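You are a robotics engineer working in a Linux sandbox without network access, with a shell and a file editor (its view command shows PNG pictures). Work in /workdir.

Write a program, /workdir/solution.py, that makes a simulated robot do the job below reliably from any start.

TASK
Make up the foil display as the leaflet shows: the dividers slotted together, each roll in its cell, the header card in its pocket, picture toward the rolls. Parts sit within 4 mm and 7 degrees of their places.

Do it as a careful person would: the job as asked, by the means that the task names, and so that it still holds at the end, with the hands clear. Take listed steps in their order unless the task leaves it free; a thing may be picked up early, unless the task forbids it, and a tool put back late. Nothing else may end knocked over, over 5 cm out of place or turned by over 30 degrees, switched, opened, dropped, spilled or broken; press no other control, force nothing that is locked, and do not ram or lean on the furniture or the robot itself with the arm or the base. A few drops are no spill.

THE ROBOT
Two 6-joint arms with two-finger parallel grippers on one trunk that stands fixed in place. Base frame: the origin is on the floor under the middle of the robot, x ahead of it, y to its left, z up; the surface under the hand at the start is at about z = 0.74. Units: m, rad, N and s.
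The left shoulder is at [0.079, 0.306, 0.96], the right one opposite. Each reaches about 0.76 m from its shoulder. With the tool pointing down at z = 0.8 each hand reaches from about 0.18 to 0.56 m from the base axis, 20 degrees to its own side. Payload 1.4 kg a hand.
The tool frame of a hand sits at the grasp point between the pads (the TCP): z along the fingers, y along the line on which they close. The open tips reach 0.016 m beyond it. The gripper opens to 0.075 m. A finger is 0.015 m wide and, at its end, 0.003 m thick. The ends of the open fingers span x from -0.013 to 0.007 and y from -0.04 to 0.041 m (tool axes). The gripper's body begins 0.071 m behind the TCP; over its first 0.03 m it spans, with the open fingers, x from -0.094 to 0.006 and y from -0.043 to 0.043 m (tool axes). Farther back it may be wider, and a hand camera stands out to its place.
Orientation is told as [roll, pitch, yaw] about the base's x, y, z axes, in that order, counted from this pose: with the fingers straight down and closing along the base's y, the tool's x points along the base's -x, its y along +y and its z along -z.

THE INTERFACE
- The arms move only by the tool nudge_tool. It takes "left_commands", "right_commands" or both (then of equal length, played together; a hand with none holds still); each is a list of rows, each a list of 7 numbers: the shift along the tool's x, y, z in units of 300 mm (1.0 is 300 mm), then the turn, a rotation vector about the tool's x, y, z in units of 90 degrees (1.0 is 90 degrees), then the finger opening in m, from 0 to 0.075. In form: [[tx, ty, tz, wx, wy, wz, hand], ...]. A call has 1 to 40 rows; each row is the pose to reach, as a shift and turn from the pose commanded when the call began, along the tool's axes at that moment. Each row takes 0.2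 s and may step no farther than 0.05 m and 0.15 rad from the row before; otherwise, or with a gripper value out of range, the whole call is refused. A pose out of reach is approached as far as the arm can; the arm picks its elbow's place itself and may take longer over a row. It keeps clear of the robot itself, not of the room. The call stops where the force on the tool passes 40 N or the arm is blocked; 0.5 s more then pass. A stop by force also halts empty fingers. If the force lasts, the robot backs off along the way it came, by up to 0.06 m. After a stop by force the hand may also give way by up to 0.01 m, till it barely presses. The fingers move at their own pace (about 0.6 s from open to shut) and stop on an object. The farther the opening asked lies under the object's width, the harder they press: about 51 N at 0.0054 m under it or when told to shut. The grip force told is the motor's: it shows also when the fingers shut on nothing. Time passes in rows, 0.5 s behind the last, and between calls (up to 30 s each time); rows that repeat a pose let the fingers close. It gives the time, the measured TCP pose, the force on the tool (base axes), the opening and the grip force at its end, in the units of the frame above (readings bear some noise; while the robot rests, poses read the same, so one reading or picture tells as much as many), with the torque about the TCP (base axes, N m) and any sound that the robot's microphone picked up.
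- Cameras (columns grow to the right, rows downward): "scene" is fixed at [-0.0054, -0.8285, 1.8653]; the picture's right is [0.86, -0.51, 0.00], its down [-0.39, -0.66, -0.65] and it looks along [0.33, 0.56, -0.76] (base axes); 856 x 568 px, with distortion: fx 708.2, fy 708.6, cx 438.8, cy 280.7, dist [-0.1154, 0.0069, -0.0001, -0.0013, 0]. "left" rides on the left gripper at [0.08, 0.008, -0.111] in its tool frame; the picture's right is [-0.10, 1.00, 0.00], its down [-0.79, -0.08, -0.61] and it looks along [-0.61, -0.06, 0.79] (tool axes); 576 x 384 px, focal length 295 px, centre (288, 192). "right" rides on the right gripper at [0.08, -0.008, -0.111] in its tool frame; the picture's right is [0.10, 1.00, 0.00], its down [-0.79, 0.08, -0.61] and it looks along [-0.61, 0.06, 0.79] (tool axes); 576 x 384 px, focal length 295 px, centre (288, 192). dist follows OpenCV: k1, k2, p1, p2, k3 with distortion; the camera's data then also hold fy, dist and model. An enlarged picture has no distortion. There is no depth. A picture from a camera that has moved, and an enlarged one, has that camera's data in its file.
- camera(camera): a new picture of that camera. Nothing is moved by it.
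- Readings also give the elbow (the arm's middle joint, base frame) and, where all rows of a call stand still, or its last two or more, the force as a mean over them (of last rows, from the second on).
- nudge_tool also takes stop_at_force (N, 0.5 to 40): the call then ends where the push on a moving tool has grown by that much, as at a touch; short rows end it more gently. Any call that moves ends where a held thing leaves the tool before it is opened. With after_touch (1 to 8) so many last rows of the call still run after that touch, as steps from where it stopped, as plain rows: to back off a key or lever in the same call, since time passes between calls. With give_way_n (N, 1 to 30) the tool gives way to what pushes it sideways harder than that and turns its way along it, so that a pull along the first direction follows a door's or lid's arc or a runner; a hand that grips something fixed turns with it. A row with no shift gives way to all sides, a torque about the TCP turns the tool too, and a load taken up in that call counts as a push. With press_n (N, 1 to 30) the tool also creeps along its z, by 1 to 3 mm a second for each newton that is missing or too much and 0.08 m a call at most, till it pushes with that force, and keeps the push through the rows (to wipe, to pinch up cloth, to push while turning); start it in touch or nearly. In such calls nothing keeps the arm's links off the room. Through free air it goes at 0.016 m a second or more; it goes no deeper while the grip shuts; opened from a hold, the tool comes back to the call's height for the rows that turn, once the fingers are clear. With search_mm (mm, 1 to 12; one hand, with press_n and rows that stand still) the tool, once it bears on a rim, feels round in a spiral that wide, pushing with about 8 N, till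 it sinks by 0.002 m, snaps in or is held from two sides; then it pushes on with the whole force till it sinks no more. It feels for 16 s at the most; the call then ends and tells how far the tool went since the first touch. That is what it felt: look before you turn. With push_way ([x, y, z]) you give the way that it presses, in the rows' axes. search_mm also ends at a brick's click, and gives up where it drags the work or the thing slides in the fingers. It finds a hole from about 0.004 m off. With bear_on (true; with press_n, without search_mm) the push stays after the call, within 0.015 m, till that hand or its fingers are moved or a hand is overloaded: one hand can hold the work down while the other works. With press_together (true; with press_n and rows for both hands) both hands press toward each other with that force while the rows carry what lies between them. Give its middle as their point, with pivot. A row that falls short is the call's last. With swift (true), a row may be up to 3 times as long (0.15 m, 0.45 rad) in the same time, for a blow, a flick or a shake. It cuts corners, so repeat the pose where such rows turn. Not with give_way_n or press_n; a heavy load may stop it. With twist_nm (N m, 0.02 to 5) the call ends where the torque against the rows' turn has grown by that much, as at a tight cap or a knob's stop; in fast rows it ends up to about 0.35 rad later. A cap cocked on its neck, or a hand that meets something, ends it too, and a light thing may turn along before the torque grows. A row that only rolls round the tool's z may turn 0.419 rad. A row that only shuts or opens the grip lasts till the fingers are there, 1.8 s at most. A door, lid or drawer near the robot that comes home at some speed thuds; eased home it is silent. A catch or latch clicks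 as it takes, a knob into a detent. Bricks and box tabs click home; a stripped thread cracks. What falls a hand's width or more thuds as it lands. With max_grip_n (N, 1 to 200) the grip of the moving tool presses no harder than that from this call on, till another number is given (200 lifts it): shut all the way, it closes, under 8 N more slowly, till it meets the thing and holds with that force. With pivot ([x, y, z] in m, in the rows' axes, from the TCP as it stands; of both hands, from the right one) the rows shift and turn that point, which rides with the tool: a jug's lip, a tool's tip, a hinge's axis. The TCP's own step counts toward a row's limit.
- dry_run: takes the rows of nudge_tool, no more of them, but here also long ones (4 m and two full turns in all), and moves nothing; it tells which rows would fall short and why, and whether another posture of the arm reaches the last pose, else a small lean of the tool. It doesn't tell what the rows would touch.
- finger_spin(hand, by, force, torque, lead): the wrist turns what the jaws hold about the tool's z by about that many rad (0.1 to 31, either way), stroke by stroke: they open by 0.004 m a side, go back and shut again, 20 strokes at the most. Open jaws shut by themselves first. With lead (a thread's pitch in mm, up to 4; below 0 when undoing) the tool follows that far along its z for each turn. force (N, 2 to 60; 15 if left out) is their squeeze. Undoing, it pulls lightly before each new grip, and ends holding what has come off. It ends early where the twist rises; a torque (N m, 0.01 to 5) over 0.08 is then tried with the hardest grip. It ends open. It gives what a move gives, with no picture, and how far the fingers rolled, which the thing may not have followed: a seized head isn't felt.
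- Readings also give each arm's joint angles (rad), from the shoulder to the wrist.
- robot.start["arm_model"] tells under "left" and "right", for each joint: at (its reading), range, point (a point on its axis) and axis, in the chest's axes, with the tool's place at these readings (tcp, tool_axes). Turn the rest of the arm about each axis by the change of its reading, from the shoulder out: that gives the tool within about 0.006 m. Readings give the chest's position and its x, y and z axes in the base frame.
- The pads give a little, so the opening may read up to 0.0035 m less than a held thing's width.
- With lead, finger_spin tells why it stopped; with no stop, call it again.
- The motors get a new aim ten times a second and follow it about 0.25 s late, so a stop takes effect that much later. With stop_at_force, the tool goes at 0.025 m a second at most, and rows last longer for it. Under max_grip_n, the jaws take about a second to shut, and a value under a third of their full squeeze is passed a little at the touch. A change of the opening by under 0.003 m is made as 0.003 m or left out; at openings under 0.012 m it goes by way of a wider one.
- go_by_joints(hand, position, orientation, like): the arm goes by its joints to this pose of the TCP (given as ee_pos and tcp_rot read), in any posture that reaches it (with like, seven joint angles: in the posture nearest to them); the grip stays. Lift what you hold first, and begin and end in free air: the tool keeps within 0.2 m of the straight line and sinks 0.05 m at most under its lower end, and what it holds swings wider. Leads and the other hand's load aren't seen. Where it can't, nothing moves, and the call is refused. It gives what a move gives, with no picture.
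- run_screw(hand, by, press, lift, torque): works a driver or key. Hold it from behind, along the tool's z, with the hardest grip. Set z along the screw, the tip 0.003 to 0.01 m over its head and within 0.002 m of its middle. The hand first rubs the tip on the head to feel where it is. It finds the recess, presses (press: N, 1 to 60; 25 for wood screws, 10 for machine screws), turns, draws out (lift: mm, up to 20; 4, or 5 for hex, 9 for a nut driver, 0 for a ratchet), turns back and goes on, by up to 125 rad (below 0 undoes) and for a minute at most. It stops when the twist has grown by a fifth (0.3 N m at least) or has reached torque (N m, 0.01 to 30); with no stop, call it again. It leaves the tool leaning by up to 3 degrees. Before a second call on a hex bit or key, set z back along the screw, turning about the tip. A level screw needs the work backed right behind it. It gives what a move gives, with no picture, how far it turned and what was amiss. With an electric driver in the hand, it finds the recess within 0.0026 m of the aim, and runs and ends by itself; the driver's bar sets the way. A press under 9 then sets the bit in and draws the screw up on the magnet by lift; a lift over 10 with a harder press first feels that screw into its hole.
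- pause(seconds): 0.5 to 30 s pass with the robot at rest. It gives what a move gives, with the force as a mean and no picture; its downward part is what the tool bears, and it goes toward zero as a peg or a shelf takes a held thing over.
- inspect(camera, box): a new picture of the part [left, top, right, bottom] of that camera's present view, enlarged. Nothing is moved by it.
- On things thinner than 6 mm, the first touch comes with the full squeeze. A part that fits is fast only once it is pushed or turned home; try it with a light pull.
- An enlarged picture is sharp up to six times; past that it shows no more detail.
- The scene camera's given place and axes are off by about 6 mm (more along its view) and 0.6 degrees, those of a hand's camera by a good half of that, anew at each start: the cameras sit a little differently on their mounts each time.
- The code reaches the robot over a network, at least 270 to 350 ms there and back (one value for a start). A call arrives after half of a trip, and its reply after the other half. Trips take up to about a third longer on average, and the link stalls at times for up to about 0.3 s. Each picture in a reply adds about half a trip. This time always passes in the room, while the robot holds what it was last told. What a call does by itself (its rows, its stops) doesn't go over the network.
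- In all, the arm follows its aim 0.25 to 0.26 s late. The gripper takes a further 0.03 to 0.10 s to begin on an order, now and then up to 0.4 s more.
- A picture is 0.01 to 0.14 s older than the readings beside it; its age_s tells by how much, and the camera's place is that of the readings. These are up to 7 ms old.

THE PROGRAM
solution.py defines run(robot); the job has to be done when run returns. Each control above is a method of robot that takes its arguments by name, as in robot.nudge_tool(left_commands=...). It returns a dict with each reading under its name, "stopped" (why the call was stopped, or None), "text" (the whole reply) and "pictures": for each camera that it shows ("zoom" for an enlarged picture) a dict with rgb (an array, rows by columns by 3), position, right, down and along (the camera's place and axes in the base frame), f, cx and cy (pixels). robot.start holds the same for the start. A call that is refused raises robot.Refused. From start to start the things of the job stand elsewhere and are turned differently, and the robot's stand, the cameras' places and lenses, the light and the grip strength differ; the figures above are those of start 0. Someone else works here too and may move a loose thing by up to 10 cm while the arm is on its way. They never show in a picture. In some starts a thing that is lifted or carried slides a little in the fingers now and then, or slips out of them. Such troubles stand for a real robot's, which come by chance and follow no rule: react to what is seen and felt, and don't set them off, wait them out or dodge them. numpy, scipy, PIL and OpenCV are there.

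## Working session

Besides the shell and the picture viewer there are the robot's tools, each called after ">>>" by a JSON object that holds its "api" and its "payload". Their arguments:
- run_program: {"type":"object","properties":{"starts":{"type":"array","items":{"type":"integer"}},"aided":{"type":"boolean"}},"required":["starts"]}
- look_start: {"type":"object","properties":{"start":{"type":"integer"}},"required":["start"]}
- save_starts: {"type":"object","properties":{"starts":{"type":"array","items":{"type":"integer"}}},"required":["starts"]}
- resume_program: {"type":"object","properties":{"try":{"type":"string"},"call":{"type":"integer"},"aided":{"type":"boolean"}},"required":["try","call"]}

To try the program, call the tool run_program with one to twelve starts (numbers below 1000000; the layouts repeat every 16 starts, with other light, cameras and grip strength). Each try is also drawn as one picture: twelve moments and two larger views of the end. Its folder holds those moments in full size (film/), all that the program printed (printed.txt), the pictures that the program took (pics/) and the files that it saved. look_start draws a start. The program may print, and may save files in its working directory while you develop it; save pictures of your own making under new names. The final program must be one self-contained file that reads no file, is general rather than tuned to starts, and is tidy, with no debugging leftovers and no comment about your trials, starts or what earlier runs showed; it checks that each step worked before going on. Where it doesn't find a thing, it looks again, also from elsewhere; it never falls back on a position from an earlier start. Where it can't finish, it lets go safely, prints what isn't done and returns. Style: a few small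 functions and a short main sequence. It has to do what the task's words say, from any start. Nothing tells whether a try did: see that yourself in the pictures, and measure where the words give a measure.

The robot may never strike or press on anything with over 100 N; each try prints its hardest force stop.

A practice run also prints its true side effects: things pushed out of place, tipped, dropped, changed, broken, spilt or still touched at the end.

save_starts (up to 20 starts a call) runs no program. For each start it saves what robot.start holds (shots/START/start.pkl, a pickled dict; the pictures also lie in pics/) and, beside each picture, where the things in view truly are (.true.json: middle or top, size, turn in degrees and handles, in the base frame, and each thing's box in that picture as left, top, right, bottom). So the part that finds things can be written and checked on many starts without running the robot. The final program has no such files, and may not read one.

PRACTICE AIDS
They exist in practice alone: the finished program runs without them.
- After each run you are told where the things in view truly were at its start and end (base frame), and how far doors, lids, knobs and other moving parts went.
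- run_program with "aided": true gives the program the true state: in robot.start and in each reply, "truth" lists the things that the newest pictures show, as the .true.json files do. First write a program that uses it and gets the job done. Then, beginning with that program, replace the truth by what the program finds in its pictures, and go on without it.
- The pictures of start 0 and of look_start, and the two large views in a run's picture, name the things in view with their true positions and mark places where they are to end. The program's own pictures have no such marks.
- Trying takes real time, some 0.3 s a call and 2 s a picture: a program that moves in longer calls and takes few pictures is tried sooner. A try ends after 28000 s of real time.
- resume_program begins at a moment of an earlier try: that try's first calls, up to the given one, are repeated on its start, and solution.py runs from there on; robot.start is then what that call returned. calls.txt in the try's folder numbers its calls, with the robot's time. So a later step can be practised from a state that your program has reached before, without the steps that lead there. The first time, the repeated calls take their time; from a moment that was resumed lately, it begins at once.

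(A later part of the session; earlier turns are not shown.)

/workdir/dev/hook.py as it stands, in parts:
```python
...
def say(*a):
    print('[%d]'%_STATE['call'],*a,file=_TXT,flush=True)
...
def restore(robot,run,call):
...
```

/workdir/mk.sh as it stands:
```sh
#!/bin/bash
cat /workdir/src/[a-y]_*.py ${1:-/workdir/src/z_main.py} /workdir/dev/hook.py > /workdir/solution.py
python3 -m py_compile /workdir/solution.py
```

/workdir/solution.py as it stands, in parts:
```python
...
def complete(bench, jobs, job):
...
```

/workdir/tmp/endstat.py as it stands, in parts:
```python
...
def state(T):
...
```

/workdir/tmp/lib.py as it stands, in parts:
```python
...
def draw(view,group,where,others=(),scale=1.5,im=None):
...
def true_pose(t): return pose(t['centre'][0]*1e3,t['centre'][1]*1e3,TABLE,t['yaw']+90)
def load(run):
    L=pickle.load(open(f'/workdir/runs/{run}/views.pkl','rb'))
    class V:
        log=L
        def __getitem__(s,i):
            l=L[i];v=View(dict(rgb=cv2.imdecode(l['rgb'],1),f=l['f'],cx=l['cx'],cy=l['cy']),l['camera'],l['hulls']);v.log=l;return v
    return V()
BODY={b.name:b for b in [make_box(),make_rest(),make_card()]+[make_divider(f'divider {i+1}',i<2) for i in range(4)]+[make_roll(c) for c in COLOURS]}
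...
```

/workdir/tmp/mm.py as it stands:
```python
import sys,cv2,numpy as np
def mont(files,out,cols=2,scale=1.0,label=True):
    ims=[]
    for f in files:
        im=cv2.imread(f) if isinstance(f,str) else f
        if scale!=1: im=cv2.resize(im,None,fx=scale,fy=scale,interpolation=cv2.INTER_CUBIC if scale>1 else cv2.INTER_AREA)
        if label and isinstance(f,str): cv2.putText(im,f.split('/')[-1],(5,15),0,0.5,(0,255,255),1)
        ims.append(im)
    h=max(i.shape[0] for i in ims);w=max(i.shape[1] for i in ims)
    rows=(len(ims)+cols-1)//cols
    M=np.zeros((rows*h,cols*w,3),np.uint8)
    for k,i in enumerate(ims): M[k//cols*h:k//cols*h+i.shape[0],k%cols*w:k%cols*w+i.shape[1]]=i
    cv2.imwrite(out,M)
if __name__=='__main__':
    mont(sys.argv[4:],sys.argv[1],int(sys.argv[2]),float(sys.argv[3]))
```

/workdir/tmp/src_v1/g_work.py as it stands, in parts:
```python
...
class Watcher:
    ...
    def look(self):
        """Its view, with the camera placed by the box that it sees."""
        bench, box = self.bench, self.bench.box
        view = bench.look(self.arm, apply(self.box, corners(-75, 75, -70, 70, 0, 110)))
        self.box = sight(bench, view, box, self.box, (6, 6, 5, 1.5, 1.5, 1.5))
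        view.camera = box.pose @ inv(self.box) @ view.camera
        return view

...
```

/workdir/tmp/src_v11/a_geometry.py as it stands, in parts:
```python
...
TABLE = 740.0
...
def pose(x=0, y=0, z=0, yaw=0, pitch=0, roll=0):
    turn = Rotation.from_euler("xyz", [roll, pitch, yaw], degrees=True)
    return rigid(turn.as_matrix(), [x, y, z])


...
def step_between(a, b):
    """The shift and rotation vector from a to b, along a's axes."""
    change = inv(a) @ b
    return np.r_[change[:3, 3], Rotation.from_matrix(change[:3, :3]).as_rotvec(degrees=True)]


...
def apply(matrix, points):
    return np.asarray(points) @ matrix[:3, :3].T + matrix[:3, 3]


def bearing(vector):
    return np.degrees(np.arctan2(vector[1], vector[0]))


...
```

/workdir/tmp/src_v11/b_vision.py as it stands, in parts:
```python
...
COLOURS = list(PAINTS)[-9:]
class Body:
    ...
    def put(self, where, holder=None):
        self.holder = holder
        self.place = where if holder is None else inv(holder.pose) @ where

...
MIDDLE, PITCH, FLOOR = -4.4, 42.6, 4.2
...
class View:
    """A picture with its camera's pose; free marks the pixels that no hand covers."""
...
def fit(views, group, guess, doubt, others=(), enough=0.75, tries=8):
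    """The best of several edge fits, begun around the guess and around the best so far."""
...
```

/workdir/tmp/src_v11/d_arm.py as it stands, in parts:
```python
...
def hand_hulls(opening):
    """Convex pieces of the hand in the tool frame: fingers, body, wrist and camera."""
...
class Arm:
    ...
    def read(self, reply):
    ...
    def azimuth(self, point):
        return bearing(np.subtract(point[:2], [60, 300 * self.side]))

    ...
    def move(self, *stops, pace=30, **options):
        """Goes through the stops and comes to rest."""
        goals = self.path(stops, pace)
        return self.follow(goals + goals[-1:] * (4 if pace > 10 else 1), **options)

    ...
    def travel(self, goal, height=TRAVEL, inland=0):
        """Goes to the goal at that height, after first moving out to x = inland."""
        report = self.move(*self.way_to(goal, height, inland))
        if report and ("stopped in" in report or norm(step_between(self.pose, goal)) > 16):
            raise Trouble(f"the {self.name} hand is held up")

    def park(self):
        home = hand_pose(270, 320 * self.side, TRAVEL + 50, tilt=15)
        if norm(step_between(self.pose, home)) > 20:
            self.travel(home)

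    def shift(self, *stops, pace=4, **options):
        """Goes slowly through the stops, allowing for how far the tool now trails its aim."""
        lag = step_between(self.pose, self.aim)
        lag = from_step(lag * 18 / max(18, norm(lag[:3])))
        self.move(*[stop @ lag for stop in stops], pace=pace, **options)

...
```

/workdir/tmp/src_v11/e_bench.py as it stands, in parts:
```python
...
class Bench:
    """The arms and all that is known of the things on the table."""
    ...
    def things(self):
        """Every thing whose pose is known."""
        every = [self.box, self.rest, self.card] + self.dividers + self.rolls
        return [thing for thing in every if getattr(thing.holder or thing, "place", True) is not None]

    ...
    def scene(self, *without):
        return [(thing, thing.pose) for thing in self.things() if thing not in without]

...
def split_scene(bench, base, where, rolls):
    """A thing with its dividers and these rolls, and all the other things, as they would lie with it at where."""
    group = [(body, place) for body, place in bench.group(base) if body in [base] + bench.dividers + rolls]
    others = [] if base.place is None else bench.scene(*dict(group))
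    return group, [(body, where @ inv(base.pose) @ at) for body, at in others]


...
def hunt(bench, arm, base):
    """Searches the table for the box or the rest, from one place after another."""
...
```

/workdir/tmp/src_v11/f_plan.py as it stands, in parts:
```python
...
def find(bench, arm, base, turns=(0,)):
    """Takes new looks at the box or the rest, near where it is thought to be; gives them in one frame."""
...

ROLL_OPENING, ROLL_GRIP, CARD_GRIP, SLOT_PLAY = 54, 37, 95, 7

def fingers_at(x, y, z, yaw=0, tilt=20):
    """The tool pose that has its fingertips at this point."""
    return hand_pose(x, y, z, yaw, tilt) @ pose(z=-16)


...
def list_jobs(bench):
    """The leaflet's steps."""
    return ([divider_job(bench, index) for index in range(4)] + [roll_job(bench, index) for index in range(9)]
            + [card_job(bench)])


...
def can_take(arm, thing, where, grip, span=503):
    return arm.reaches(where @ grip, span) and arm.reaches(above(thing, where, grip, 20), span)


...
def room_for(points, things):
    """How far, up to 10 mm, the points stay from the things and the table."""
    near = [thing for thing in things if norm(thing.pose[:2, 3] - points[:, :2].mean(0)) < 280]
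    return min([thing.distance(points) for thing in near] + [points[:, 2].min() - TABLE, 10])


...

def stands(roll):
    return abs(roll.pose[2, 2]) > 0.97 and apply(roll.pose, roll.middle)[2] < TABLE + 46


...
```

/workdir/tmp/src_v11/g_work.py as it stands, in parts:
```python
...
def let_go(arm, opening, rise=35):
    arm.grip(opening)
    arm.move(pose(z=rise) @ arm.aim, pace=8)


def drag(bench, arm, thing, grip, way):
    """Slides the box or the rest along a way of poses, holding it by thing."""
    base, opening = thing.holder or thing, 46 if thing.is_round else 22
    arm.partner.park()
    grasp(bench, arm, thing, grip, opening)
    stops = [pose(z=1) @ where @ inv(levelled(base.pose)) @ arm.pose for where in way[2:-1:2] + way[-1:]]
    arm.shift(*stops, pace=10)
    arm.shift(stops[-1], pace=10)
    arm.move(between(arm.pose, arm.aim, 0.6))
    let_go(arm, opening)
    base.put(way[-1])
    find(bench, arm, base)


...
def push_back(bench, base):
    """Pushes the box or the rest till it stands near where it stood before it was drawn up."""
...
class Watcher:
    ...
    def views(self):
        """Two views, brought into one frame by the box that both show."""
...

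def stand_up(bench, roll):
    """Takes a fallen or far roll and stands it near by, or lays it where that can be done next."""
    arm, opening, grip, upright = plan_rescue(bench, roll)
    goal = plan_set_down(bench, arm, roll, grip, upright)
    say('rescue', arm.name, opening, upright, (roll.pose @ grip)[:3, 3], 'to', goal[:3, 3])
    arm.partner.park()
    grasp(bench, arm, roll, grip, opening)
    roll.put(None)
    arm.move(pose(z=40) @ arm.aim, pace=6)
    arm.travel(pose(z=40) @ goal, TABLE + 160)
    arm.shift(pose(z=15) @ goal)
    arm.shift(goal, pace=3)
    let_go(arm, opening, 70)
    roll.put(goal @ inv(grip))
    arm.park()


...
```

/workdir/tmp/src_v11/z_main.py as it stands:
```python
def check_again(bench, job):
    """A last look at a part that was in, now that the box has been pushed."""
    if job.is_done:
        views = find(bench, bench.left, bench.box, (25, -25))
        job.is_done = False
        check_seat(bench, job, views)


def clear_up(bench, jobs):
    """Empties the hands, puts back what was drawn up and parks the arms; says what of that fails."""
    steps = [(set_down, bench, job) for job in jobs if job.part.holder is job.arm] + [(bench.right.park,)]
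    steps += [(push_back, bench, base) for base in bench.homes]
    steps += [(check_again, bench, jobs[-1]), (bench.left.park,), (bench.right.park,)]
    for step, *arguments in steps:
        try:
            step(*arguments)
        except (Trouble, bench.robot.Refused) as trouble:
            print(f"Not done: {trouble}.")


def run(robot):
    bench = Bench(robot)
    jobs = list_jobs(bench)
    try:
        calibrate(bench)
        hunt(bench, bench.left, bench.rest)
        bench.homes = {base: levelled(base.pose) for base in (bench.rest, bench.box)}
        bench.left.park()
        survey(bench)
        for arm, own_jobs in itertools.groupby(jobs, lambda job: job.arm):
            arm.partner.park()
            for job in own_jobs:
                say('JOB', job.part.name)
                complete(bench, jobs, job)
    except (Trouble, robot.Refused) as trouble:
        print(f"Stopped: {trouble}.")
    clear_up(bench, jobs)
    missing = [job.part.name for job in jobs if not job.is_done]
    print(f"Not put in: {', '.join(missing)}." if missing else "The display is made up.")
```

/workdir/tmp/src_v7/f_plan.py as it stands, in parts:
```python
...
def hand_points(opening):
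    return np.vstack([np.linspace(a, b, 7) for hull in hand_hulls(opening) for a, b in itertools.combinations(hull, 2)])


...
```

```bash
cd /workdir; ls shots | tr '\n' ' '; cat > tmp/reach9.py <<'E'
exec(open('/workdir/tmp/lib.py').read())
import json,os
class R: pass
H={}
for s in range(16):
    fs=glob.glob(f'/workdir/shots/{s}/pics/*.true.json')+glob.glob(f'/workdir/shots/{s}/*.true.json')
    for f in fs:
        T=json.load(open(f));T=T if isinstance(T,list) else T.get('things',T)
        for t in T:
            if t['name']=='display box': H[s]=(t.get('centre') or t.get('middle'),t.get('yaw',t.get('turn')))
for s,h in H.items(): print(s,h)
pickle.dump(H,open('/workdir/tmp/homes.pkl','wb'))
E
python3 tmp/reach9.py
```

```text
0 1 10 11 114 12 13 14 15 2 3 4 5 6 7 8 9 0 ([0.467, -0.068, 0.762], -76.0)
1 ([0.526, -0.031, 0.762], -114.0)
2 ([0.492, -0.02, 0.762], -126.0)
3 ([0.493, 0.035, 0.762], -63.0)
4 ([0.5, 0.023, 0.762], -116.0)
5 ([0.532, 0.051, 0.762], -79.0)
6 ([0.436, 0.02, 0.762], -124.0)
7 ([0.469, 0.037, 0.762], -106.0)
8 ([0.451, -0.009, 0.762], -104.0)
9 ([0.447, -0.025, 0.762], -125.0)
10 ([0.528, -0.066, 0.762], -111.0)
11 ([0.51, 0.069, 0.762], -102.0)
12 ([0.474, 0.005, 0.762], -90.0)
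13 ([0.513, -0.01, 0.762], -119.0)
14 ([0.578, 0.012, 0.762], -117.0)
15 ([0.444, -0.084, 0.762], -110.0)
```

```bash
cd /workdir; cat > tmp/meas9.py <<'E'
exec(open('/workdir/tmp/lib.py').read())
import re
exec(open('/workdir/tmp/endstat.py').read().split("out={}")[0].split("import pickle,glob,sys,numpy as np,os")[1])
cases=[]
for f in sorted(glob.glob('/workdir/runs/0[45]*/views.pkl')):
    run=f.split('/')[-2]
    if run<'044': continue
    L=pickle.load(open(f,'rb'))
    idx=[i for i,l in enumerate(L) if l['fits'] and l['fits'][-1]['group'][0][0]=='header card' and len(l['fits'][-1]['views'])==2 and l['truth']]
    if not idx or idx[-1]<len(L)-3: continue
    l=L[idx[-1]];ft=l['fits'][-1];s=state(l['truth'])
    if s is None or np.isnan(s[1]).any(): continue
    cases.append((run,[(L[j],c) for j,c in ft['views']],ft['others'],ft['where'],l['truth'],s))
for c in cases:
    for l,_ in c[1]: l['fits']=[]
pickle.dump(cases,open('/workdir/tmp/fullcases.pkl','wb'));print(len(cases),[c[0] for c in cases])
for run,vl,o,w,T,s in cases:
    b=[t for t in T if t['name']=='display box'][0];c=[t for t in T if t['name']=='header card'][0]
    print(run,apply(inv(true_pose(b)),np.array(c['centre'])*1e3)-[64.8,0,79.2],c['tilt'],end='; ')
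E
python3 tmp/meas9.py
```

```text
23 ['044_start30', '044_start35', '044_start39', '044_start42', '044_start57', '045_start48', '045_start49', '045_start50', '045_start52', '045_start55', '045_start56', '045_start60', '045_start61', '045_start63', '047_start48', '047_start59', '047_start66', '047_start73', '051_start54', '051_start57', '051_start62', '051_start70', '051_start73']
044_start30 [-1.5  1.7 -0.2] 0; 044_start35 [-3.5  0.2 -0.2] 3; 044_start39 [-0.5 -0.7 -0.2] 0; 044_start42 [-3.1  0.  -0.2] 3; 044_start57 [-0.2  1.2 -0.2] 0; 045_start48 [-0.9  1.5 -0.2] 0; 045_start49 [-1.1  1.  -0.2] 0; 045_start50 [ 0.9  0.9 -0.2] 2; 045_start52 [-0.7  1.2 -0.2] 0; 045_start55 [-1.3  0.8 -0.2] 0; 045_start56 [ 0.2  0.1 -0.2] 0; 045_start60 [ 0.2 -0.9 -0.2] 0; 045_start61 [-0.4  1.4 -0.2] 0; 045_start63 [-1.4  0.7 -0.2] 0; 047_start48 [-0.9  1.5 -0.2] 0; 047_start59 [-0.7 -0.6 -0.2] 0; 047_start66 [ 0.7  0.7 -0.2] 0; 047_start73 [-0.2  1.2 -0.2] 0; 051_start54 [-0.9 -1.3 -0.2] 0; 051_start57 [-1.   0.6 -0.2] 0; 051_start62 [-2.5  0.2 -0.2] 2; 051_start70 [ 0.4 -0.7 -0.2] 2; 051_start73 [ 2.9  1.  -0.2] 2; 
```

```bash
cd /workdir; cat > tmp/meas9b.py <<'E'
exec(open('/workdir/tmp/lib.py').read())
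C=pickle.load(open('/workdir/tmp/fullcases.pkl','rb'));A=[];ims=[]
for run,vl,o,w,T,(D,E) in C:
    views=[View(dict(rgb=cv2.imdecode(l['rgb'],1),f=l['f'],cx=l['cx'],cy=l['cy']),c,l['hulls']) for l,c in vl]
    o=[(BODY[n],p) for n,p in o]+[(BODY['header card'],w)];box=dict(o)[BODY['box']];got=[];qs=[]
    for i,c in enumerate(COLOURS):
        roll=BODY[c+' roll'];seat=dict(o)[roll];oo=[x for x in o if x[0] is not roll]
        wh,q=fit(views,[(roll,np.eye(4))],seat,(2,2,.5,.2,.2,1),oo,enough=.8,tries=4)
        got.append((inv(box)@wh)[:2,3]-(inv(box)@seat)[:2,3]);qs.append(q)
        if run==C[int(sys.argv[1])][0]:
            ims=[draw(v,[(roll,np.eye(4))],wh,oo,1.5,ims[k] if ims else None) for k,v in enumerate(views)]
    d=np.array(got)-E;A.append(d);print(run,'q',np.min(qs).round(2),np.mean(qs).round(2),'bias',d.mean(0),'sd',d.std(0),'max',norm(d,axis=1).max().round(1),flush=True)
A=np.array(A);print(A.mean(0).T,A.std((0,1)),A.mean(1).std(0));mont(ims,'/workdir/tmp/m.png',2)
E
OMP_NUM_THREADS=1 python3 tmp/meas9b.py 8
```

```text
044_start30 q 0.8 0.89 bias [-0.09 -0.43] sd [0.32 0.39] max 1.1
044_start35 q 0.65 0.83 bias [ 0.47 -0.08] sd [0.33 0.29] max 0.9
044_start39 q 0.68 0.86 bias [ 0.11 -0.36] sd [0.2  0.26] max 0.8
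044_start42 q 0.7 0.84 bias [ 0.36 -0.22] sd [0.4  0.22] max 1.1
044_start57 q 0.73 0.86 bias [-0.37  0.52] sd [0.31 0.4 ] max 1.3
045_start48 q 0.69 0.86 bias [ 0.29 -0.08] sd [0.27 0.41] max 0.9
045_start49 q 0.68 0.86 bias [-0.08 -0.08] sd [0.29 0.32] max 0.7
045_start50 q 0.74 0.87 bias [0.68 0.14] sd [0.24 0.26] max 1.0
045_start52 q 0.74 0.87 bias [-0.24 -0.09] sd [0.42 0.44] max 1.0
045_start55 q 0.69 0.85 bias [ 0.28 -0.01] sd [0.43 0.29] max 1.1
045_start56 q 0.69 0.85 bias [-0.25 -0.22] sd [0.34 0.42] max 0.9
045_start60 q 0.75 0.87 bias [0.1  0.16] sd [0.43 0.45] max 1.0
045_start61 q 0.73 0.86 bias [-0.54 -0.12] sd [0.31 0.2 ] max 1.0
045_start63 q 0.71 0.88 bias [ 0.2  -0.57] sd [0.21 0.41] max 1.3
047_start48 q 0.68 0.86 bias [-0.21 -0.76] sd [0.29 0.31] max 1.4
047_start59 q 0.7 0.86 bias [-0.08 -0.52] sd [0.2  0.36] max 1.0
047_start66 q 0.74 0.87 bias [-0.14 -0.02] sd [0.37 0.27] max 0.7
047_start73 q 0.75 0.87 bias [ 0.19 -0.37] sd [0.34 0.18] max 0.8
051_start54 q 0.67 0.85 bias [ 0.24 -0.23] sd [0.39 0.31] max 0.9
051_start57 q 0.69 0.85 bias [-0.27  0.28] sd [0.31 0.17] max 0.8
051_start62 q 0.77 0.89 bias [0.14 0.43] sd [0.33 0.32] max 1.0
051_start70 q 0.71 0.87 bias [ 0.62 -0.45] sd [0.31 0.29] max 1.2
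051_start73 q 0.71 0.86 bias [-0.6   0.07] sd [0.17 0.38] max 1.0
[[ 0.18  0.12  0.11  0.05 -0.03  0.06  0.04 -0.15 -0.07]
 [-0.08 -0.26 -0.23 -0.   -0.06 -0.21  0.07 -0.17 -0.2 ]] [0.46 0.45] [0.33 0.31]
```

View /workdir/tmp/m.png

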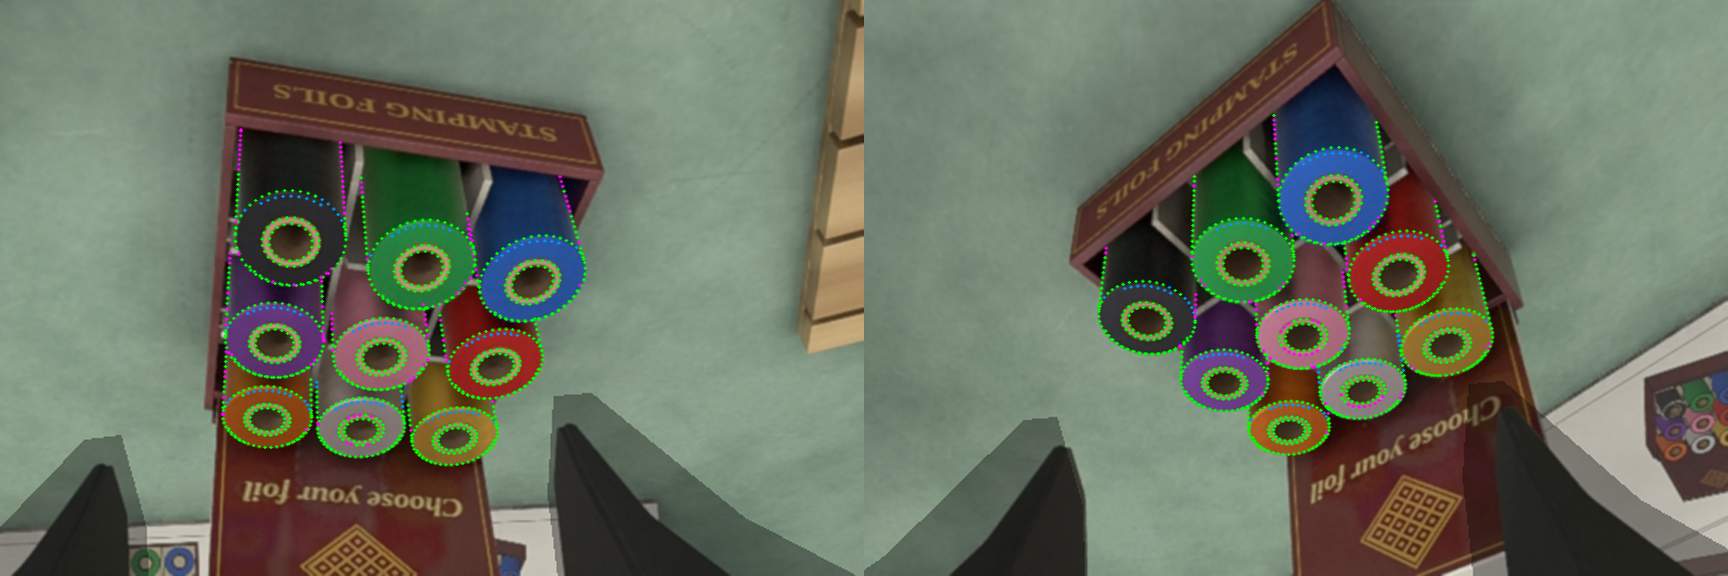

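```bash
cd /workdir; cat > tmp/meas9c.py <<'E'
exec(open('/workdir/tmp/lib.py').read())
import re
np.set_printoptions(precision=1)
C=pickle.load(open('/workdir/tmp/fullcases.pkl','rb'));OUT={}
def cells(L,ft):
    views=[View(dict(rgb=cv2.imdecode(L[j]['rgb'],1),f=L[j]['f'],cx=L[j]['cx'],cy=L[j]['cy']),c,L[j]['hulls']) for j,c in ft['views']]
    o=dict([(BODY[n],p) for n,p in ft['others']]+[(BODY[ft['group'][0][0]],ft['where'])]);box=o[BODY['box']];got=[];dv=[]
    for i,c in enumerate(COLOURS):
        roll=BODY[c+' roll'];seat=box@pose(MIDDLE+PITCH*(1-i//3),PITCH*(1-i%3),FLOOR)
        o[roll],q=fit(views,[(roll,np.eye(4))],seat,(2,2,.5,.2,.2,1),[x for x in o.items() if x[0] is not roll],enough=.8,tries=4)
        got.append(step_between(seat,o[roll])[:2] if q>.5 else [np.nan]*2)
    for n in('divider 3','divider 4'):
        d=BODY[n];wh,q=fit(views,[(d,np.eye(4))],o[d],(.7,1.5,.3,1,.2,2.5),[x for x in o.items() if x[0] is not d],enough=.8,tries=6)
        dv.append(apply(inv(o[d])@wh,[[42.6,0,20],[-42.6,0,20]])[:,1].tolist()+[q])
    return np.array(got),np.array(dv)
for run,*_ in C:
    L=pickle.load(open(f'/workdir/runs/{run}/views.pkl','rb'));F=[f for l in L for f in l['fits'] if len(f['views'])==2 and f['group'][0][1][2,3]==0 and len(f['group'])==1]
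    black=[f for f in F if f['group'][0][0]=='black roll'][-1];card=[f for f in F if f['group'][0][0]=='header card']
    R=[cells(L,f) for f in(black,card[-2],card[-1])];OUT[run]=R
    pushes=[l for l in open(f'/workdir/runs/{run}/log.txt') if 'push box' in l]
    print(run,'max',*['%.1f(%d)'%(np.nanmax(norm(E,axis=1)),np.nanargmax(norm(E,axis=1))) for E,_ in R],'shift card %.1f push %.1f'%tuple(np.nanmax(norm(R[k+1][0]-R[k][0],axis=1)) for k in(0,1)),'n',len(pushes)-1,'div',R[0][1][:,:2].ravel(),R[2][1].ravel(),flush=True)
pickle.dump(OUT,open('/workdir/tmp/cellstat.pkl','wb'))
E
OMP_NUM_THREADS=1 python3 tmp/meas9c.py
```

```text
044_start30 max 2.9(2) 3.0(2) 2.7(2) shift card 0.7 push 1.9 n 3 div [ 0.1 -1.3 -0.3 -0.5] [ 0.7 -0.1  0.7 -0.1  0.7  1. ]
044_start35 max 2.2(2) 2.3(1) 2.4(2) shift card 0.9 push 1.3 n 1 div [ 0.3 -0.7  0.6 -0.4] [ 1.  -1.1  0.7  1.  -1.1  0.8]
044_start39 max 2.7(7) 2.9(7) 3.2(7) shift card 0.4 push 0.5 n 1 div [ 0.7 -0.2  0.3  0.9] [0.5 0.1 0.8 0.2 1.2 0.9]
044_start42 max 3.1(4) 3.0(4) 3.6(8) shift card 0.5 push 1.7 n 2 div [-0.2  1.2 -0.3  0.4] [-1.8  1.8  0.9 -0.5  0.9  0.9]
044_start57 max 3.1(4) 2.9(4) 2.6(4) shift card 0.4 push 1.4 n 2 div [ 0.1 -0.8  0.5 -1.5] [-0.9 -0.1  0.8  0.4 -0.5  1. ]
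045_start48 max 2.4(3) 2.5(3) 2.1(3) shift card 0.8 push 0.8 n 1 div [ 0.2  0.3 -0.1  0.2] [-0.   0.   0.   0.1  0.1  0.9]
045_start49 max 2.7(1) 2.1(1) 3.3(1) shift card 0.6 push 2.0 n 3 div [ 0.  -0.  -0.1 -0.3] [-1.   0.8  0.8 -0.7  1.1  0.9]
045_start50 max 3.7(1) 4.1(1) 3.9(1) shift card 0.7 push 0.8 n 2 div [-0. -0.  0. -0.] [ 1.  -1.1  0.9  2.1 -1.9  0.9]
045_start52 max 3.5(7) 3.5(7) 4.1(7) shift card 0.4 push 2.4 n 2 div [ 0.1 -0.6 -0.4  1.1] [ 0.3  0.1  0.7 -0.8  1.9  0.9]
045_start55 max 2.3(8) 2.1(8) 1.8(3) shift card 0.5 push 0.5 n 1 div [-0.1  1.1  0.   0. ] [0.4 1.4 0.8 0.9 0.  0.7]
045_start56 max 3.3(6) 2.8(7) 2.9(7) shift card 0.8 push 0.6 n 1 div [ 0.  -0.3 -0.  -0. ] [ 0.2 -0.1  0.7  1.1  0.1  0.8]
045_start60 max 2.5(5) 2.1(5) 2.4(5) shift card 0.6 push 0.7 n 1 div [-0.3  0.8  0.1  0.4] [-0.4  0.7  0.8 -0.  -0.   0. ]
045_start61 max 2.5(8) 2.6(8) 2.8(2) shift card 0.4 push 2.6 n 2 div [0.  0.6 0.1 0.1] [-0.7  1.1  0.9  0.2  1.4  0.9]
045_start63 max 2.1(5) 2.1(3) 2.0(5) shift card 0.6 push 1.3 n 1 div [-0.2  1.   0.   0.1] [ 0.1  0.8  0.7 -0.   0.6  0.8]
047_start48 max 3.2(1) 3.1(1) 3.2(1) shift card 0.7 push 0.7 n 1 div [ 0.2  1.5 -0.  -0. ] [ 0.5  1.2  0.6 -0.  -0.   0. ]
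047_start59 max 2.8(5) 2.2(3) 2.4(3) shift card 1.0 push 0.9 n 2 div [-0.1  0.4 -0.1  0.4] [-0.1  0.2  0.7 -0.1  0.2  0.8]
047_start66 max 2.7(1) 3.1(0) 3.6(0) shift card 4.3 push 1.4 n 2 div [-0.   0.  -0.9  0.4] [-1.2  1.8  0.9 -2.   2.2  0.9]
047_start73 max 2.5(1) 3.1(1) 2.5(5) shift card 0.5 push 1.3 n 2 div [ 0.5 -0.8  0.5 -0.7] [ 1.2 -0.2  0.8  0.3  0.1  1. ]
051_start54 max 2.5(0) 2.1(0) 2.2(0) shift card 0.7 push 0.7 n 1 div [ 0.2 -0.7  0.1 -0.8] [ 1.  -0.3  0.9  0.1 -0.1  0.9]
051_start57 max 2.4(7) 2.5(8) 2.8(6) shift card 0.8 push 1.7 n 2 div [ 0.6 -1.4  0.1 -0.2] [ 0.5 -0.   0.7  0.5  1.2  1. ]
051_start62 max 1.8(7) 1.9(7) 2.5(7) shift card 1.0 push 1.4 n 3 div [ 0.1 -0.1 -0.3  0.2] [ 1.2  0.3  0.8 -0.   0.3  0.9]
051_start70 max 3.1(1) 3.3(1) 3.2(1) shift card 0.6 push 0.8 n 1 div [ 0.1  0.2  0.5 -0.4] [ 1.   0.5  0.6  1.3 -0.3  0.9]
051_start73 max 2.7(7) 2.0(7) 2.6(2) shift card 0.7 push 1.5 n 2 div [ 0.3 -1.6  0.3 -0.4] [ 0.9 -0.5  0.8  0.   0.   1. ]
```

```bash
cd /workdir; cat > tmp/room9.py <<'E'
exec(open('/workdir/tmp/lib.py').read())
np.set_printoptions(precision=1)
class R: start=pickle.load(open('/workdir/shots/0/start.pkl','rb'))
b=Bench(R);J=list_jobs(b);b.box.put(pose(480,0,TABLE));b.rest.put(pose(480,300,TABLE))
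for j in J: j.part.holder,j.part.place=b.box,j.seat
dense=lambda o:np.vstack([np.linspace(a,c,15) for h in hand_hulls(o) for a,c in itertools.combinations(h,2)])
for card in(0,1):
  for i in(0,1,4,7):
    roll=b.rolls[i];others=[t for t in b.things() if t is not roll and (card or t is not b.card)]
    for op,z in((46,52),(46,55),(44,55)):
      print('card',card,roll.name[:5],op,z,np.array([[room_for(apply(roll.pose@fingers_at(0,0,z,yaw,t),dense(op)),others) for t in(10,20,30,40,50,55)] for yaw in(0,-90)]).ravel())
H=pickle.load(open('/workdir/tmp/homes.pkl','rb'))
for s,(c,yaw) in H.items():
    b.box.put(pose(c[0]*1e3,c[1]*1e3,TABLE,yaw+90))
    print(s,[' '.join(str(next((t for t in(20,30,40,50,55) if any(can_take(a,r,r.pose,fingers_at(0,0,52,yaw,t)) for a in(b.left,b.right))),'--')) for r in b.rolls) for yaw in(0,-90)])
E
python3 tmp/room9.py
```

```text
card 0 gold  46 52 [ 0.8 -0.9 -2.4 -4.6 -6.4 -7.8 -2.2 -0.9 -2.4 -4.6 -6.4 -7.8]
card 0 gold  46 55 [ 1.2 -0.  -1.7 -3.4 -5.1 -6.3 -1.  -0.  -1.7 -3.4 -5.1 -6.3]
card 0 gold  44 55 [ 1.2  0.  -1.7 -3.4 -5.1 -6.3 -1.   0.  -1.7 -3.4 -5.1 -6.3]
card 0 silve 46 52 [-2.2 -0.9 -2.4 -4.6 -6.4 -7.8 -2.2 -0.9 -2.4 -4.6 -6.4 -7.8]
card 0 silve 46 55 [-1.  -0.  -1.7 -3.4 -5.1 -6.3 -1.  -0.  -1.7 -3.4 -5.1 -6.3]
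card 0 silve 44 55 [-1.   0.  -1.7 -3.4 -5.1 -6.3 -1.   0.  -1.7 -3.4 -5.1 -6.3]
card 0 pink  46 52 [-2.2 -0.9 -2.4 -4.6 -6.4 -7.8 -2.2 -0.9 -2.4 -4.6 -6.4 -7.8]
card 0 pink  46 55 [-1.  -0.  -1.7 -3.4 -5.1 -6.3 -1.  -0.  -1.7 -3.4 -5.1 -6.3]
card 0 pink  44 55 [-1.   0.  -1.7 -3.4 -5.1 -6.3 -1.   0.  -1.7 -3.4 -5.1 -6.3]
card 0 green 46 52 [-2.2 -0.9 -2.4 -4.6 -6.4 -7.8 -2.2 -0.9 -2.4 -4.6 -6.4 -7.8]
card 0 green 46 55 [-1.  -0.  -1.7 -3.4 -5.1 -6.3 -1.  -0.  -1.7 -3.4 -5.1 -6.3]
card 0 green 44 55 [-1.   0.  -1.7 -3.4 -5.1 -6.3 -1.   0.  -1.7 -3.4 -5.1 -6.3]
card 1 gold  46 52 [-1.3 -1.3 -2.4 -4.6 -6.4 -7.8 -2.2 -1.3 -2.4 -4.6 -6.4 -7.8]
card 1 gold  46 55 [-1.3 -1.3 -1.7 -3.4 -5.1 -6.3 -1.3 -1.2 -1.7 -3.4 -5.1 -6.3]
card 1 gold  44 55 [-1.3 -1.3 -1.7 -3.4 -5.1 -6.3 -1.3 -1.3 -1.7 -3.4 -5.1 -6.3]
card 1 silve 46 52 [-2.2 -1.3 -2.4 -4.6 -6.4 -7.8 -2.2 -1.3 -2.4 -4.6 -6.4 -7.8]
card 1 silve 46 55 [-1.3 -1.3 -1.7 -3.4 -5.1 -6.3 -1.3 -1.3 -1.7 -3.4 -5.1 -6.3]
card 1 silve 44 55 [-1.3 -1.3 -1.7 -3.4 -5.1 -6.3 -1.3 -1.3 -1.7 -3.4 -5.1 -6.3]
card 1 pink  46 52 [-2.2 -1.  -2.4 -4.6 -6.4 -7.8 -2.2 -1.  -2.4 -4.6 -6.4 -7.8]
card 1 pink  46 55 [-1.3 -1.  -1.7 -3.4 -5.1 -6.3 -1.3 -1.  -1.7 -3.4 -5.1 -6.3]
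card 1 pink  44 55 [-1.3 -1.1 -1.7 -3.4 -5.1 -6.3 -1.3 -1.1 -1.7 -3.4 -5.1 -6.3]
card 1 green 46 52 [-2.2 -0.9 -2.4 -4.6 -6.4 -7.8 -2.2 -0.9 -2.4 -4.6 -6.4 -7.8]
card 1 green 46 55 [-1.  -0.  -1.7 -3.4 -5.1 -6.3 -1.  -0.  -1.7 -3.4 -5.1 -6.3]
card 1 green 44 55 [-1.   0.  -1.7 -3.4 -5.1 -6.3 -1.   0.  -1.7 -3.4 -5.1 -6.3]
0 ['20 20 20 20 20 20 20 20 20', '20 20 20 20 20 20 20 20 20']
1 ['40 30 20 30 20 20 20 20 20', '40 40 40 30 30 30 20 20 20']
2 ['30 20 20 20 20 20 20 20 20', '40 40 40 30 20 20 20 20 20']
3 ['40 40 40 20 30 20 20 20 20', '20 20 30 20 20 20 20 20 20']
4 ['30 30 20 20 20 20 20 20 20', '30 30 30 20 20 20 20 20 20']
5 ['50 40 40 20 30 30 20 20 20', '20 30 30 20 20 30 20 20 20']
6 ['20 20 20 20 20 20 20 20 20', '20 20 20 20 20 20 20 20 20']
7 ['20 20 20 20 20 20 20 20 20', '20 20 20 20 20 20 20 20 20']
8 ['20 20 20 20 20 20 20 20 20', '20 20 20 20 20 20 20 20 20']
9 ['20 20 20 20 20 20 20 20 20', '30 30 20 20 20 20 20 20 20']
10 ['30 30 20 30 20 20 20 20 20', '50 50 50 30 40 20 20 20 20']
11 ['30 30 30 20 20 20 20 20 20', '20 30 30 20 20 20 20 20 20']
12 ['30 20 20 20 20 20 20 20 20', '20 20 30 20 20 20 20 20 20']
13 ['40 30 20 30 20 20 20 20 20', '40 40 40 30 30 30 20 20 20']
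14 ['50 40 30 40 40 30 30 30 20', '55 50 50 40 40 40 30 30 30']
15 ['20 20 20 20 20 20 20 20 20', '30 20 20 20 20 20 20 20 20']
```

```bash
cd /workdir
python3 - <<'E'
p='src/f_plan.py';s=open(p).read()
s=s.replace('''def stands(roll):
''','''def plan_centring(bench, jobs):
    """The job whose roll is most off its seat and can be gripped across that way, with the arm and the grip."""
    options, hand = [], hand_points(CELL_OPENING)
    for job, arm, yaw, tilt in itertools.product(jobs, (bench.left, bench.right), (0, -90), (35, 45)):
        seat, grip = bench.box.pose @ job.seat, pose(yaw=yaw) @ fingers_at(4, 0, 59, tilt=tilt)
        across = abs(step_between(seat @ grip, job.part.pose @ grip)[1])
        if off_seat(job) > 2.8 and across > 1.5 and can_take(arm, job.part, seat, grip):
            if room_for(apply(seat @ grip, hand), [bench.card]) > 3:
                turn = abs(bearing((seat @ grip)[:, 2]) - arm.azimuth(seat[:, 3]))
                options.append((across - 0.01 * (tilt + turn), job, arm, grip))
    return max(options, key=lambda option: option[0])[1:] if options else None


def off_seat(job):
    return norm((job.part.place - job.seat)[:2, 3])


def stands(roll):
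''')
s=s.replace("ROLL_OPENING, ROLL_GRIP, CARD_GRIP, SLOT_PLAY = 54, 37, 95, 7","ROLL_OPENING, CELL_OPENING, ROLL_GRIP, CARD_GRIP, SLOT_PLAY = 54, 46, 37, 95, 7")
open(p,'w').write(s)
p='src/g_work.py';s=open(p).read()
s=s.replace("base, opening = thing.holder or thing, 46 if thing.is_round else 22","base, opening = thing.holder or thing, CELL_OPENING if thing.is_round else 22")
s=s.replace('''def stand_up(bench, roll):
''','''def measure_cells(bench, jobs):
    """Finds just where each roll stands in its cell."""
    bench.right.park()
    views = find(bench, bench.left, bench.box, (25, -25))
    for job in jobs:
        where, share = fit(views, [(job.part, np.eye(4))], bench.box.pose @ job.seat, (2, 2, 0.5, 0.2, 0.2, 1),
                           bench.scene(job.part), enough=0.8, tries=4)
        job.part.put(where if share > 0.5 else bench.box.pose @ job.seat, bench.box)
    say('cells', *['%.1f' % off_seat(job) for job in jobs], '|', *['%+.1f%+.1f' % tuple((job.part.place - job.seat)[:2, 3]) for job in jobs])


def ease_down(arm, goal):
    """Comes down on the goal till the tool rests right at it; tells whether it does, near enough."""
    for _ in range(4):
        arm.shift(pose(z=13) @ goal, goal, pace=1.5)
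        say('  ease', step_between(goal, arm.pose))
        if abs(step_between(goal, arm.pose)[1]) < 0.7 and norm((arm.pose - goal)[:3, 3]) < 2:
            break
    return norm((arm.pose - goal)[:3, 3]) < 3


def centre(bench, job, arm, grip):
    """Shuts the fingers over the middle of a cell, which draws the roll there."""
    box = bench.box
    arm.partner.park()
    arm.opening = CELL_OPENING
    arm.travel(pose(z=45) @ box.pose @ job.seat @ grip)
    arm.move(pose(z=-12) @ arm.aim, pace=4)
    group, others = split_scene(bench, box, box.pose, bench.rolls)
    where, share = fit([bench.look(arm)], group, box.pose, (7, 7, 4, 1.5, 1.5, 2), others)
    goal = where @ job.seat @ grip
    say('centre', job.part.name, arm.name, bearing(grip[:, 2]), '%.2f' % share, step_between(box.pose, where))
    if share > 0.5 and ease_down(arm, pose(z=13) @ goal) and ease_down(arm, goal):
        arm.grip(0, max_grip_n=30)
        say('  shut', arm.width, step_between(goal, arm.pose))
    let_go(arm, CELL_OPENING)


def centre_rolls(bench, jobs):
    """Centres the rolls that have shoved the loose dividers aside and so stand off their places."""
    seated = [job for job in jobs if job.part.is_round and job.is_done]
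    for attempt in range(8 if seated else 0):
        try:
            measure_cells(bench, seated)
            plan = plan_centring(bench, seated)
            if not plan or attempt == 7:
                return
            centre(bench, *plan)
        except Trouble as trouble:
            print(f"Trying again: {trouble}.")
            say('TROUBLE', trouble)
            bench.right.park()
            hunt(bench, bench.left, bench.box)


def stand_up(bench, roll):
''')
open(p,'w').write(s)
E
for r in 045_start52 045_start50 047_start48 051_start70 047_start66; do echo $r; grep -E "seat black|JOB head|seat header" runs/$r/log.txt | cut -c1-60; ls runs/$r | tr '\n' ' '; done; sed -n 528,536p runs/045_start52/calls.txt | cut -c1-150; grep -l "restore(" dev/*.py | tail -3; cat dev/x31.py | head -20
```

```text
045_start52
[532] seat black roll 0.76 [-0.1  0.2  0.3  0.1 -0.2 -0. ]
[533] JOB header card
[594] seat header card 0.93 [-0.9 -0.3  0.2 -1.1  0.  -0.3]
[630] seat header card 0.89 [-0.6 -0.4  0.2  0.3 -0.4 -0.1]
calib.pkl calls.txt film film.png log.txt pics printed.txt solution.py states.pkl views.pkl 045_start50
[534] seat black roll 0.84 [-0.7  0.2  0.3 -0.2 -1.1 -0. ]
[535] JOB header card
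[580] seat header card 0.91 [-1.   0.4  0.4 -0.  -0.1 -0. ]
[616] seat header card 0.94 [-0.4 -0.1 -3.6 -1.5 -0.5  0. ]
calib.pkl calls.txt film film.png log.txt pics printed.txt solution.py states.pkl views.pkl 047_start48
[597] seat black roll 0.75 [ 0.1 -0.7 -0.2  1.  -0.5  0. ]
[599] JOB header card
[657] seat header card 0.91 [ 0.2 -0.8  0.5  0.4 -0.3 -0.2]
[695] seat header card 0.92 [-0.2  0.2  0.5  0.4 -0.5  0.7]
calib.pkl calls.txt film film.png log.txt pics printed.txt solution.py states.pkl views.pkl 051_start70
[586] seat black roll 0.81 [ 0.2 -0.8  0.3  1.4  0.   0. ]
[588] JOB header card
[651] seat header card 0.90 [ 0.5 -0.3  0.2  0.2  0.2 -0.1]
[677] seat header card 0.91 [ 1.2 -0.3 -0.1 -1.4  0.   0.3]
calib.pkl calls.txt film film.png log.txt pics printed.txt solution.py states.pkl views.pkl 047_start66
[563] seat black roll 0.82 [ 0.1  0.4  0.3  0.1 -0.3 -0. ]
[565] JOB header card
[659] seat header card 0.88 [0.1 0.2 0.6 0.  0.2 0.1]
[709] seat header card 0.94 [ 0.1  0.2 -0.6 -0.2 -0.1 -0.4]
calib.pkl calls.txt film film.png log.txt pics printed.txt solution.py states.pkl views.pkl 528 1087.4 s inspect
529 1089.3 s nudge_tool
530 1091.4 s nudge_tool
531 1091.7 s inspect
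532 1092.4 s inspect
533 1097.8 s nudge_tool
534 1101.4 s nudge_tool
535 1103.1 s nudge_tool
536 1103.4 s camera
dev/hook.py
dev/x24.py
dev/x9.py

_rng = np.random.default_rng()
_dropped = set()
_insert, _put_in = insert, put_in
def _drop(job, where):
    _dropped.add(job.part); job.arm.grip(14); job.arm.grip(14); job.arm.move(pose(z=45) @ job.arm.aim); job.arm.grip(0)
    say('DROP', job.part.name, where, 'w %.1f' % job.arm.width); raise Trouble('let go on purpose')
def insert(bench, job, watcher):
    if job.part not in _dropped:
        job.arm.move(pose(*_rng.normal(0, 1.5, 2), _rng.uniform(-25, 0)) @ job.arm.aim); _drop(job, 'box')
    _insert(bench, job, watcher)
def put_in(bench, job):
    if job.part not in _dropped and _rng.random() < .1: _drop(job, 'rest')
    _put_in(bench, job)
def run(robot):
    bench = Bench(robot); jobs = list_jobs(bench)
    calibrate(bench); hunt(bench, bench.left, bench.rest)
    bench.homes = {base: levelled(base.pose) for base in (bench.rest, bench.box)}
    bench.left.park(); survey(bench); bench.right.park()
    try:
```

```bash
cd /workdir
python3 - <<'E'
p='src/z_main.py';s=open(p).read()
s=s.replace("steps += [(check_again, bench, jobs[-1]), (bench.left.park,), (bench.right.park,)]","steps += [(centre_rolls, bench, jobs), (check_again, bench, jobs[-1]), (bench.left.park,), (bench.right.park,)]")
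s=s.replace("""                complete(bench, jobs, job)
""","""                complete(bench, jobs, job)
            if job.part.is_round:
                centre_rolls(bench, jobs)
""")
open(p,'w').write(s)
p='src/g_work.py';s=open(p).read()
s=s.replace('''    """Finds just where each roll stands in its cell."""
''','''    """Finds just where each roll stands in its cell."""
''')
s=s.replace('''        job.is_done = False
''','''        job.is_done = False
''')
open(p,'w').write(s)
E
cat > dev/x33.py <<'E'

RUN,CALL,N='045_start52',533,5
import copy
_rng=np.random.default_rng(1)
def spoil(bench,jobs):
    for _ in range(50):
        job=copy.copy(jobs[4+_rng.choice([1,1,7,7,4,0,2,6,8])]);arm=_rng.choice([bench.left,bench.right]);yaw=-90*(arm is bench.left)
        grip=pose(yaw=yaw)@fingers_at(4,0,59,tilt=35);job.seat=job.seat@pose(yaw=yaw)@pose(0,_rng.choice([-4.2,4.2]))@pose(yaw=-yaw);seat=bench.box.pose@job.seat
        if can_take(arm,job.part,seat,grip) and room_for(apply(seat@grip,hand_points(46)),[bench.card])>3:
            say('SPOIL');return centre(bench,job,arm,grip)
def run(robot):
    bench,jobs=restore(robot,RUN,CALL)
    for j in jobs[:13]: j.is_done=True;j.part.holder,j.part.place=bench.box,j.seat
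    centre_rolls(bench,jobs)
    for _ in range(N): spoil(bench,jobs);centre_rolls(bench,jobs)
    bench.right.park();complete(bench,jobs,jobs[-1]);bench.right.park()
    measure_cells(bench,jobs[4:13])
    for base in bench.homes: push_back(bench,base)
    centre_rolls(bench,jobs)
    for _ in range(2): spoil(bench,jobs);centre_rolls(bench,jobs)
    bench.left.park();bench.right.park()
E
./mk.sh dev/x33.py; cd tmp; python3 -c "exec(open('../solution.py').read());print('ok')"; python3 -c "
import pickle;s=pickle.load(open('/workdir/runs/045_start52/states.pkl','rb'));print(s[533].keys(),[len(j) for j in s[533]['jobs']][:2],list(s[533]['things']))"
```

```text
ok
dict_keys(['arms', 'things', 'jobs', 'homes']) [2, 2] ['box', 'rest', 'header card', 'divider 1', 'divider 2', 'divider 3', 'divider 4', 'gold roll', 'silver roll', 'orange roll', 'red roll', 'pink roll', 'purple roll', 'blue roll', 'green roll', 'black roll']
```

>>> {"api": "resume_program", "payload": {"try": "045_start52", "call": 533, "aided": true}}

```text
start 52: the program ran to its end; ended at 1975 s after 357 calls; force stops 0; side effects: none; picture: runs/070_start52/film.png
truly, at the start (base frame, m): display box middle [0.5, 0.023, 0.762], turned -116.0 degrees; slotted divider middle [0.405, 0.233, 0.766], turned -84.0 degrees; slotted divider middle [0.45, 0.238, 0.766], turned -84.0 degrees; slotted divider middle [0.494, 0.243, 0.766], turned -84.0 degrees; slotted divider middle [0.539, 0.248, 0.766], turned -84.0 degrees; header card middle [0.581, 0.252, 0.821], turned -84.0 degrees; gold foil roll middle [0.491, -0.253, 0.772], turned -106.0 degrees; silver foil roll middle [0.403, -0.125, 0.772], turned -118.0 degrees; orange foil roll middle [0.574, -0.194, 0.772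], turned -74.0 degrees; red foil roll middle [0.293, -0.217, 0.772], turned -63.0 degrees; pink foil roll middle [0.562, -0.127, 0.772], turned -83.0 degrees; purple foil roll middle [0.499, -0.164, 0.772], turned -99.0 degrees; blue foil roll middle [0.421, -0.21, 0.772], turned -52.0 degrees; green foil roll middle [0.566, -0.295, 0.772], turned -81.0 degrees; black foil roll middle [0.475, -0.11, 0.772], turned -90.0 degrees; small letter t block middle [0.37, 0.59, 0.752], turned -98.0 degrees
truly, at the end (base frame, m): display box middle [0.5, 0.016, 0.762], turned -115.0 degrees; slotted divider middle [0.515, 0.008, 0.764], turned -115.0 degrees; slotted divider middle [0.477, 0.027, 0.764], turned -115.0 degrees; slotted divider middle [0.487, -0.002, 0.764], turned -27.0 degrees; slotted divider middle [0.505, 0.036, 0.764], turned -27.0 degrees; header card middle [0.557, -0.011, 0.819], turned -115.0 degrees; gold foil roll middle [0.552, 0.036, 0.776], turned -93.0 degrees; silver foil roll middle [0.535, -0.002, 0.776], turned -133.0 degrees; orange foil roll middle [0.515, -0.038, 0.776], turned -71.0 degrees; red foil roll middle [0.514, 0.058, 0.776], turned -105.0 degrees; pink foil roll middle [0.497, 0.019, 0.776], turned -73.0 degrees; purple foil roll middle [0.478, -0.021, 0.776], turned -45.0 degrees; blue foil roll middle [0.474, 0.074, 0.776], turned -52.0 degrees; green foil roll middle [0.457, 0.037, 0.776], turned -73.0 degrees; black foil roll middle [0.437, -0.003, 0.776], turned -96.0 degrees; slotted rest middle [0.486, 0.239, 0.749], turned -85.0 degrees
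```

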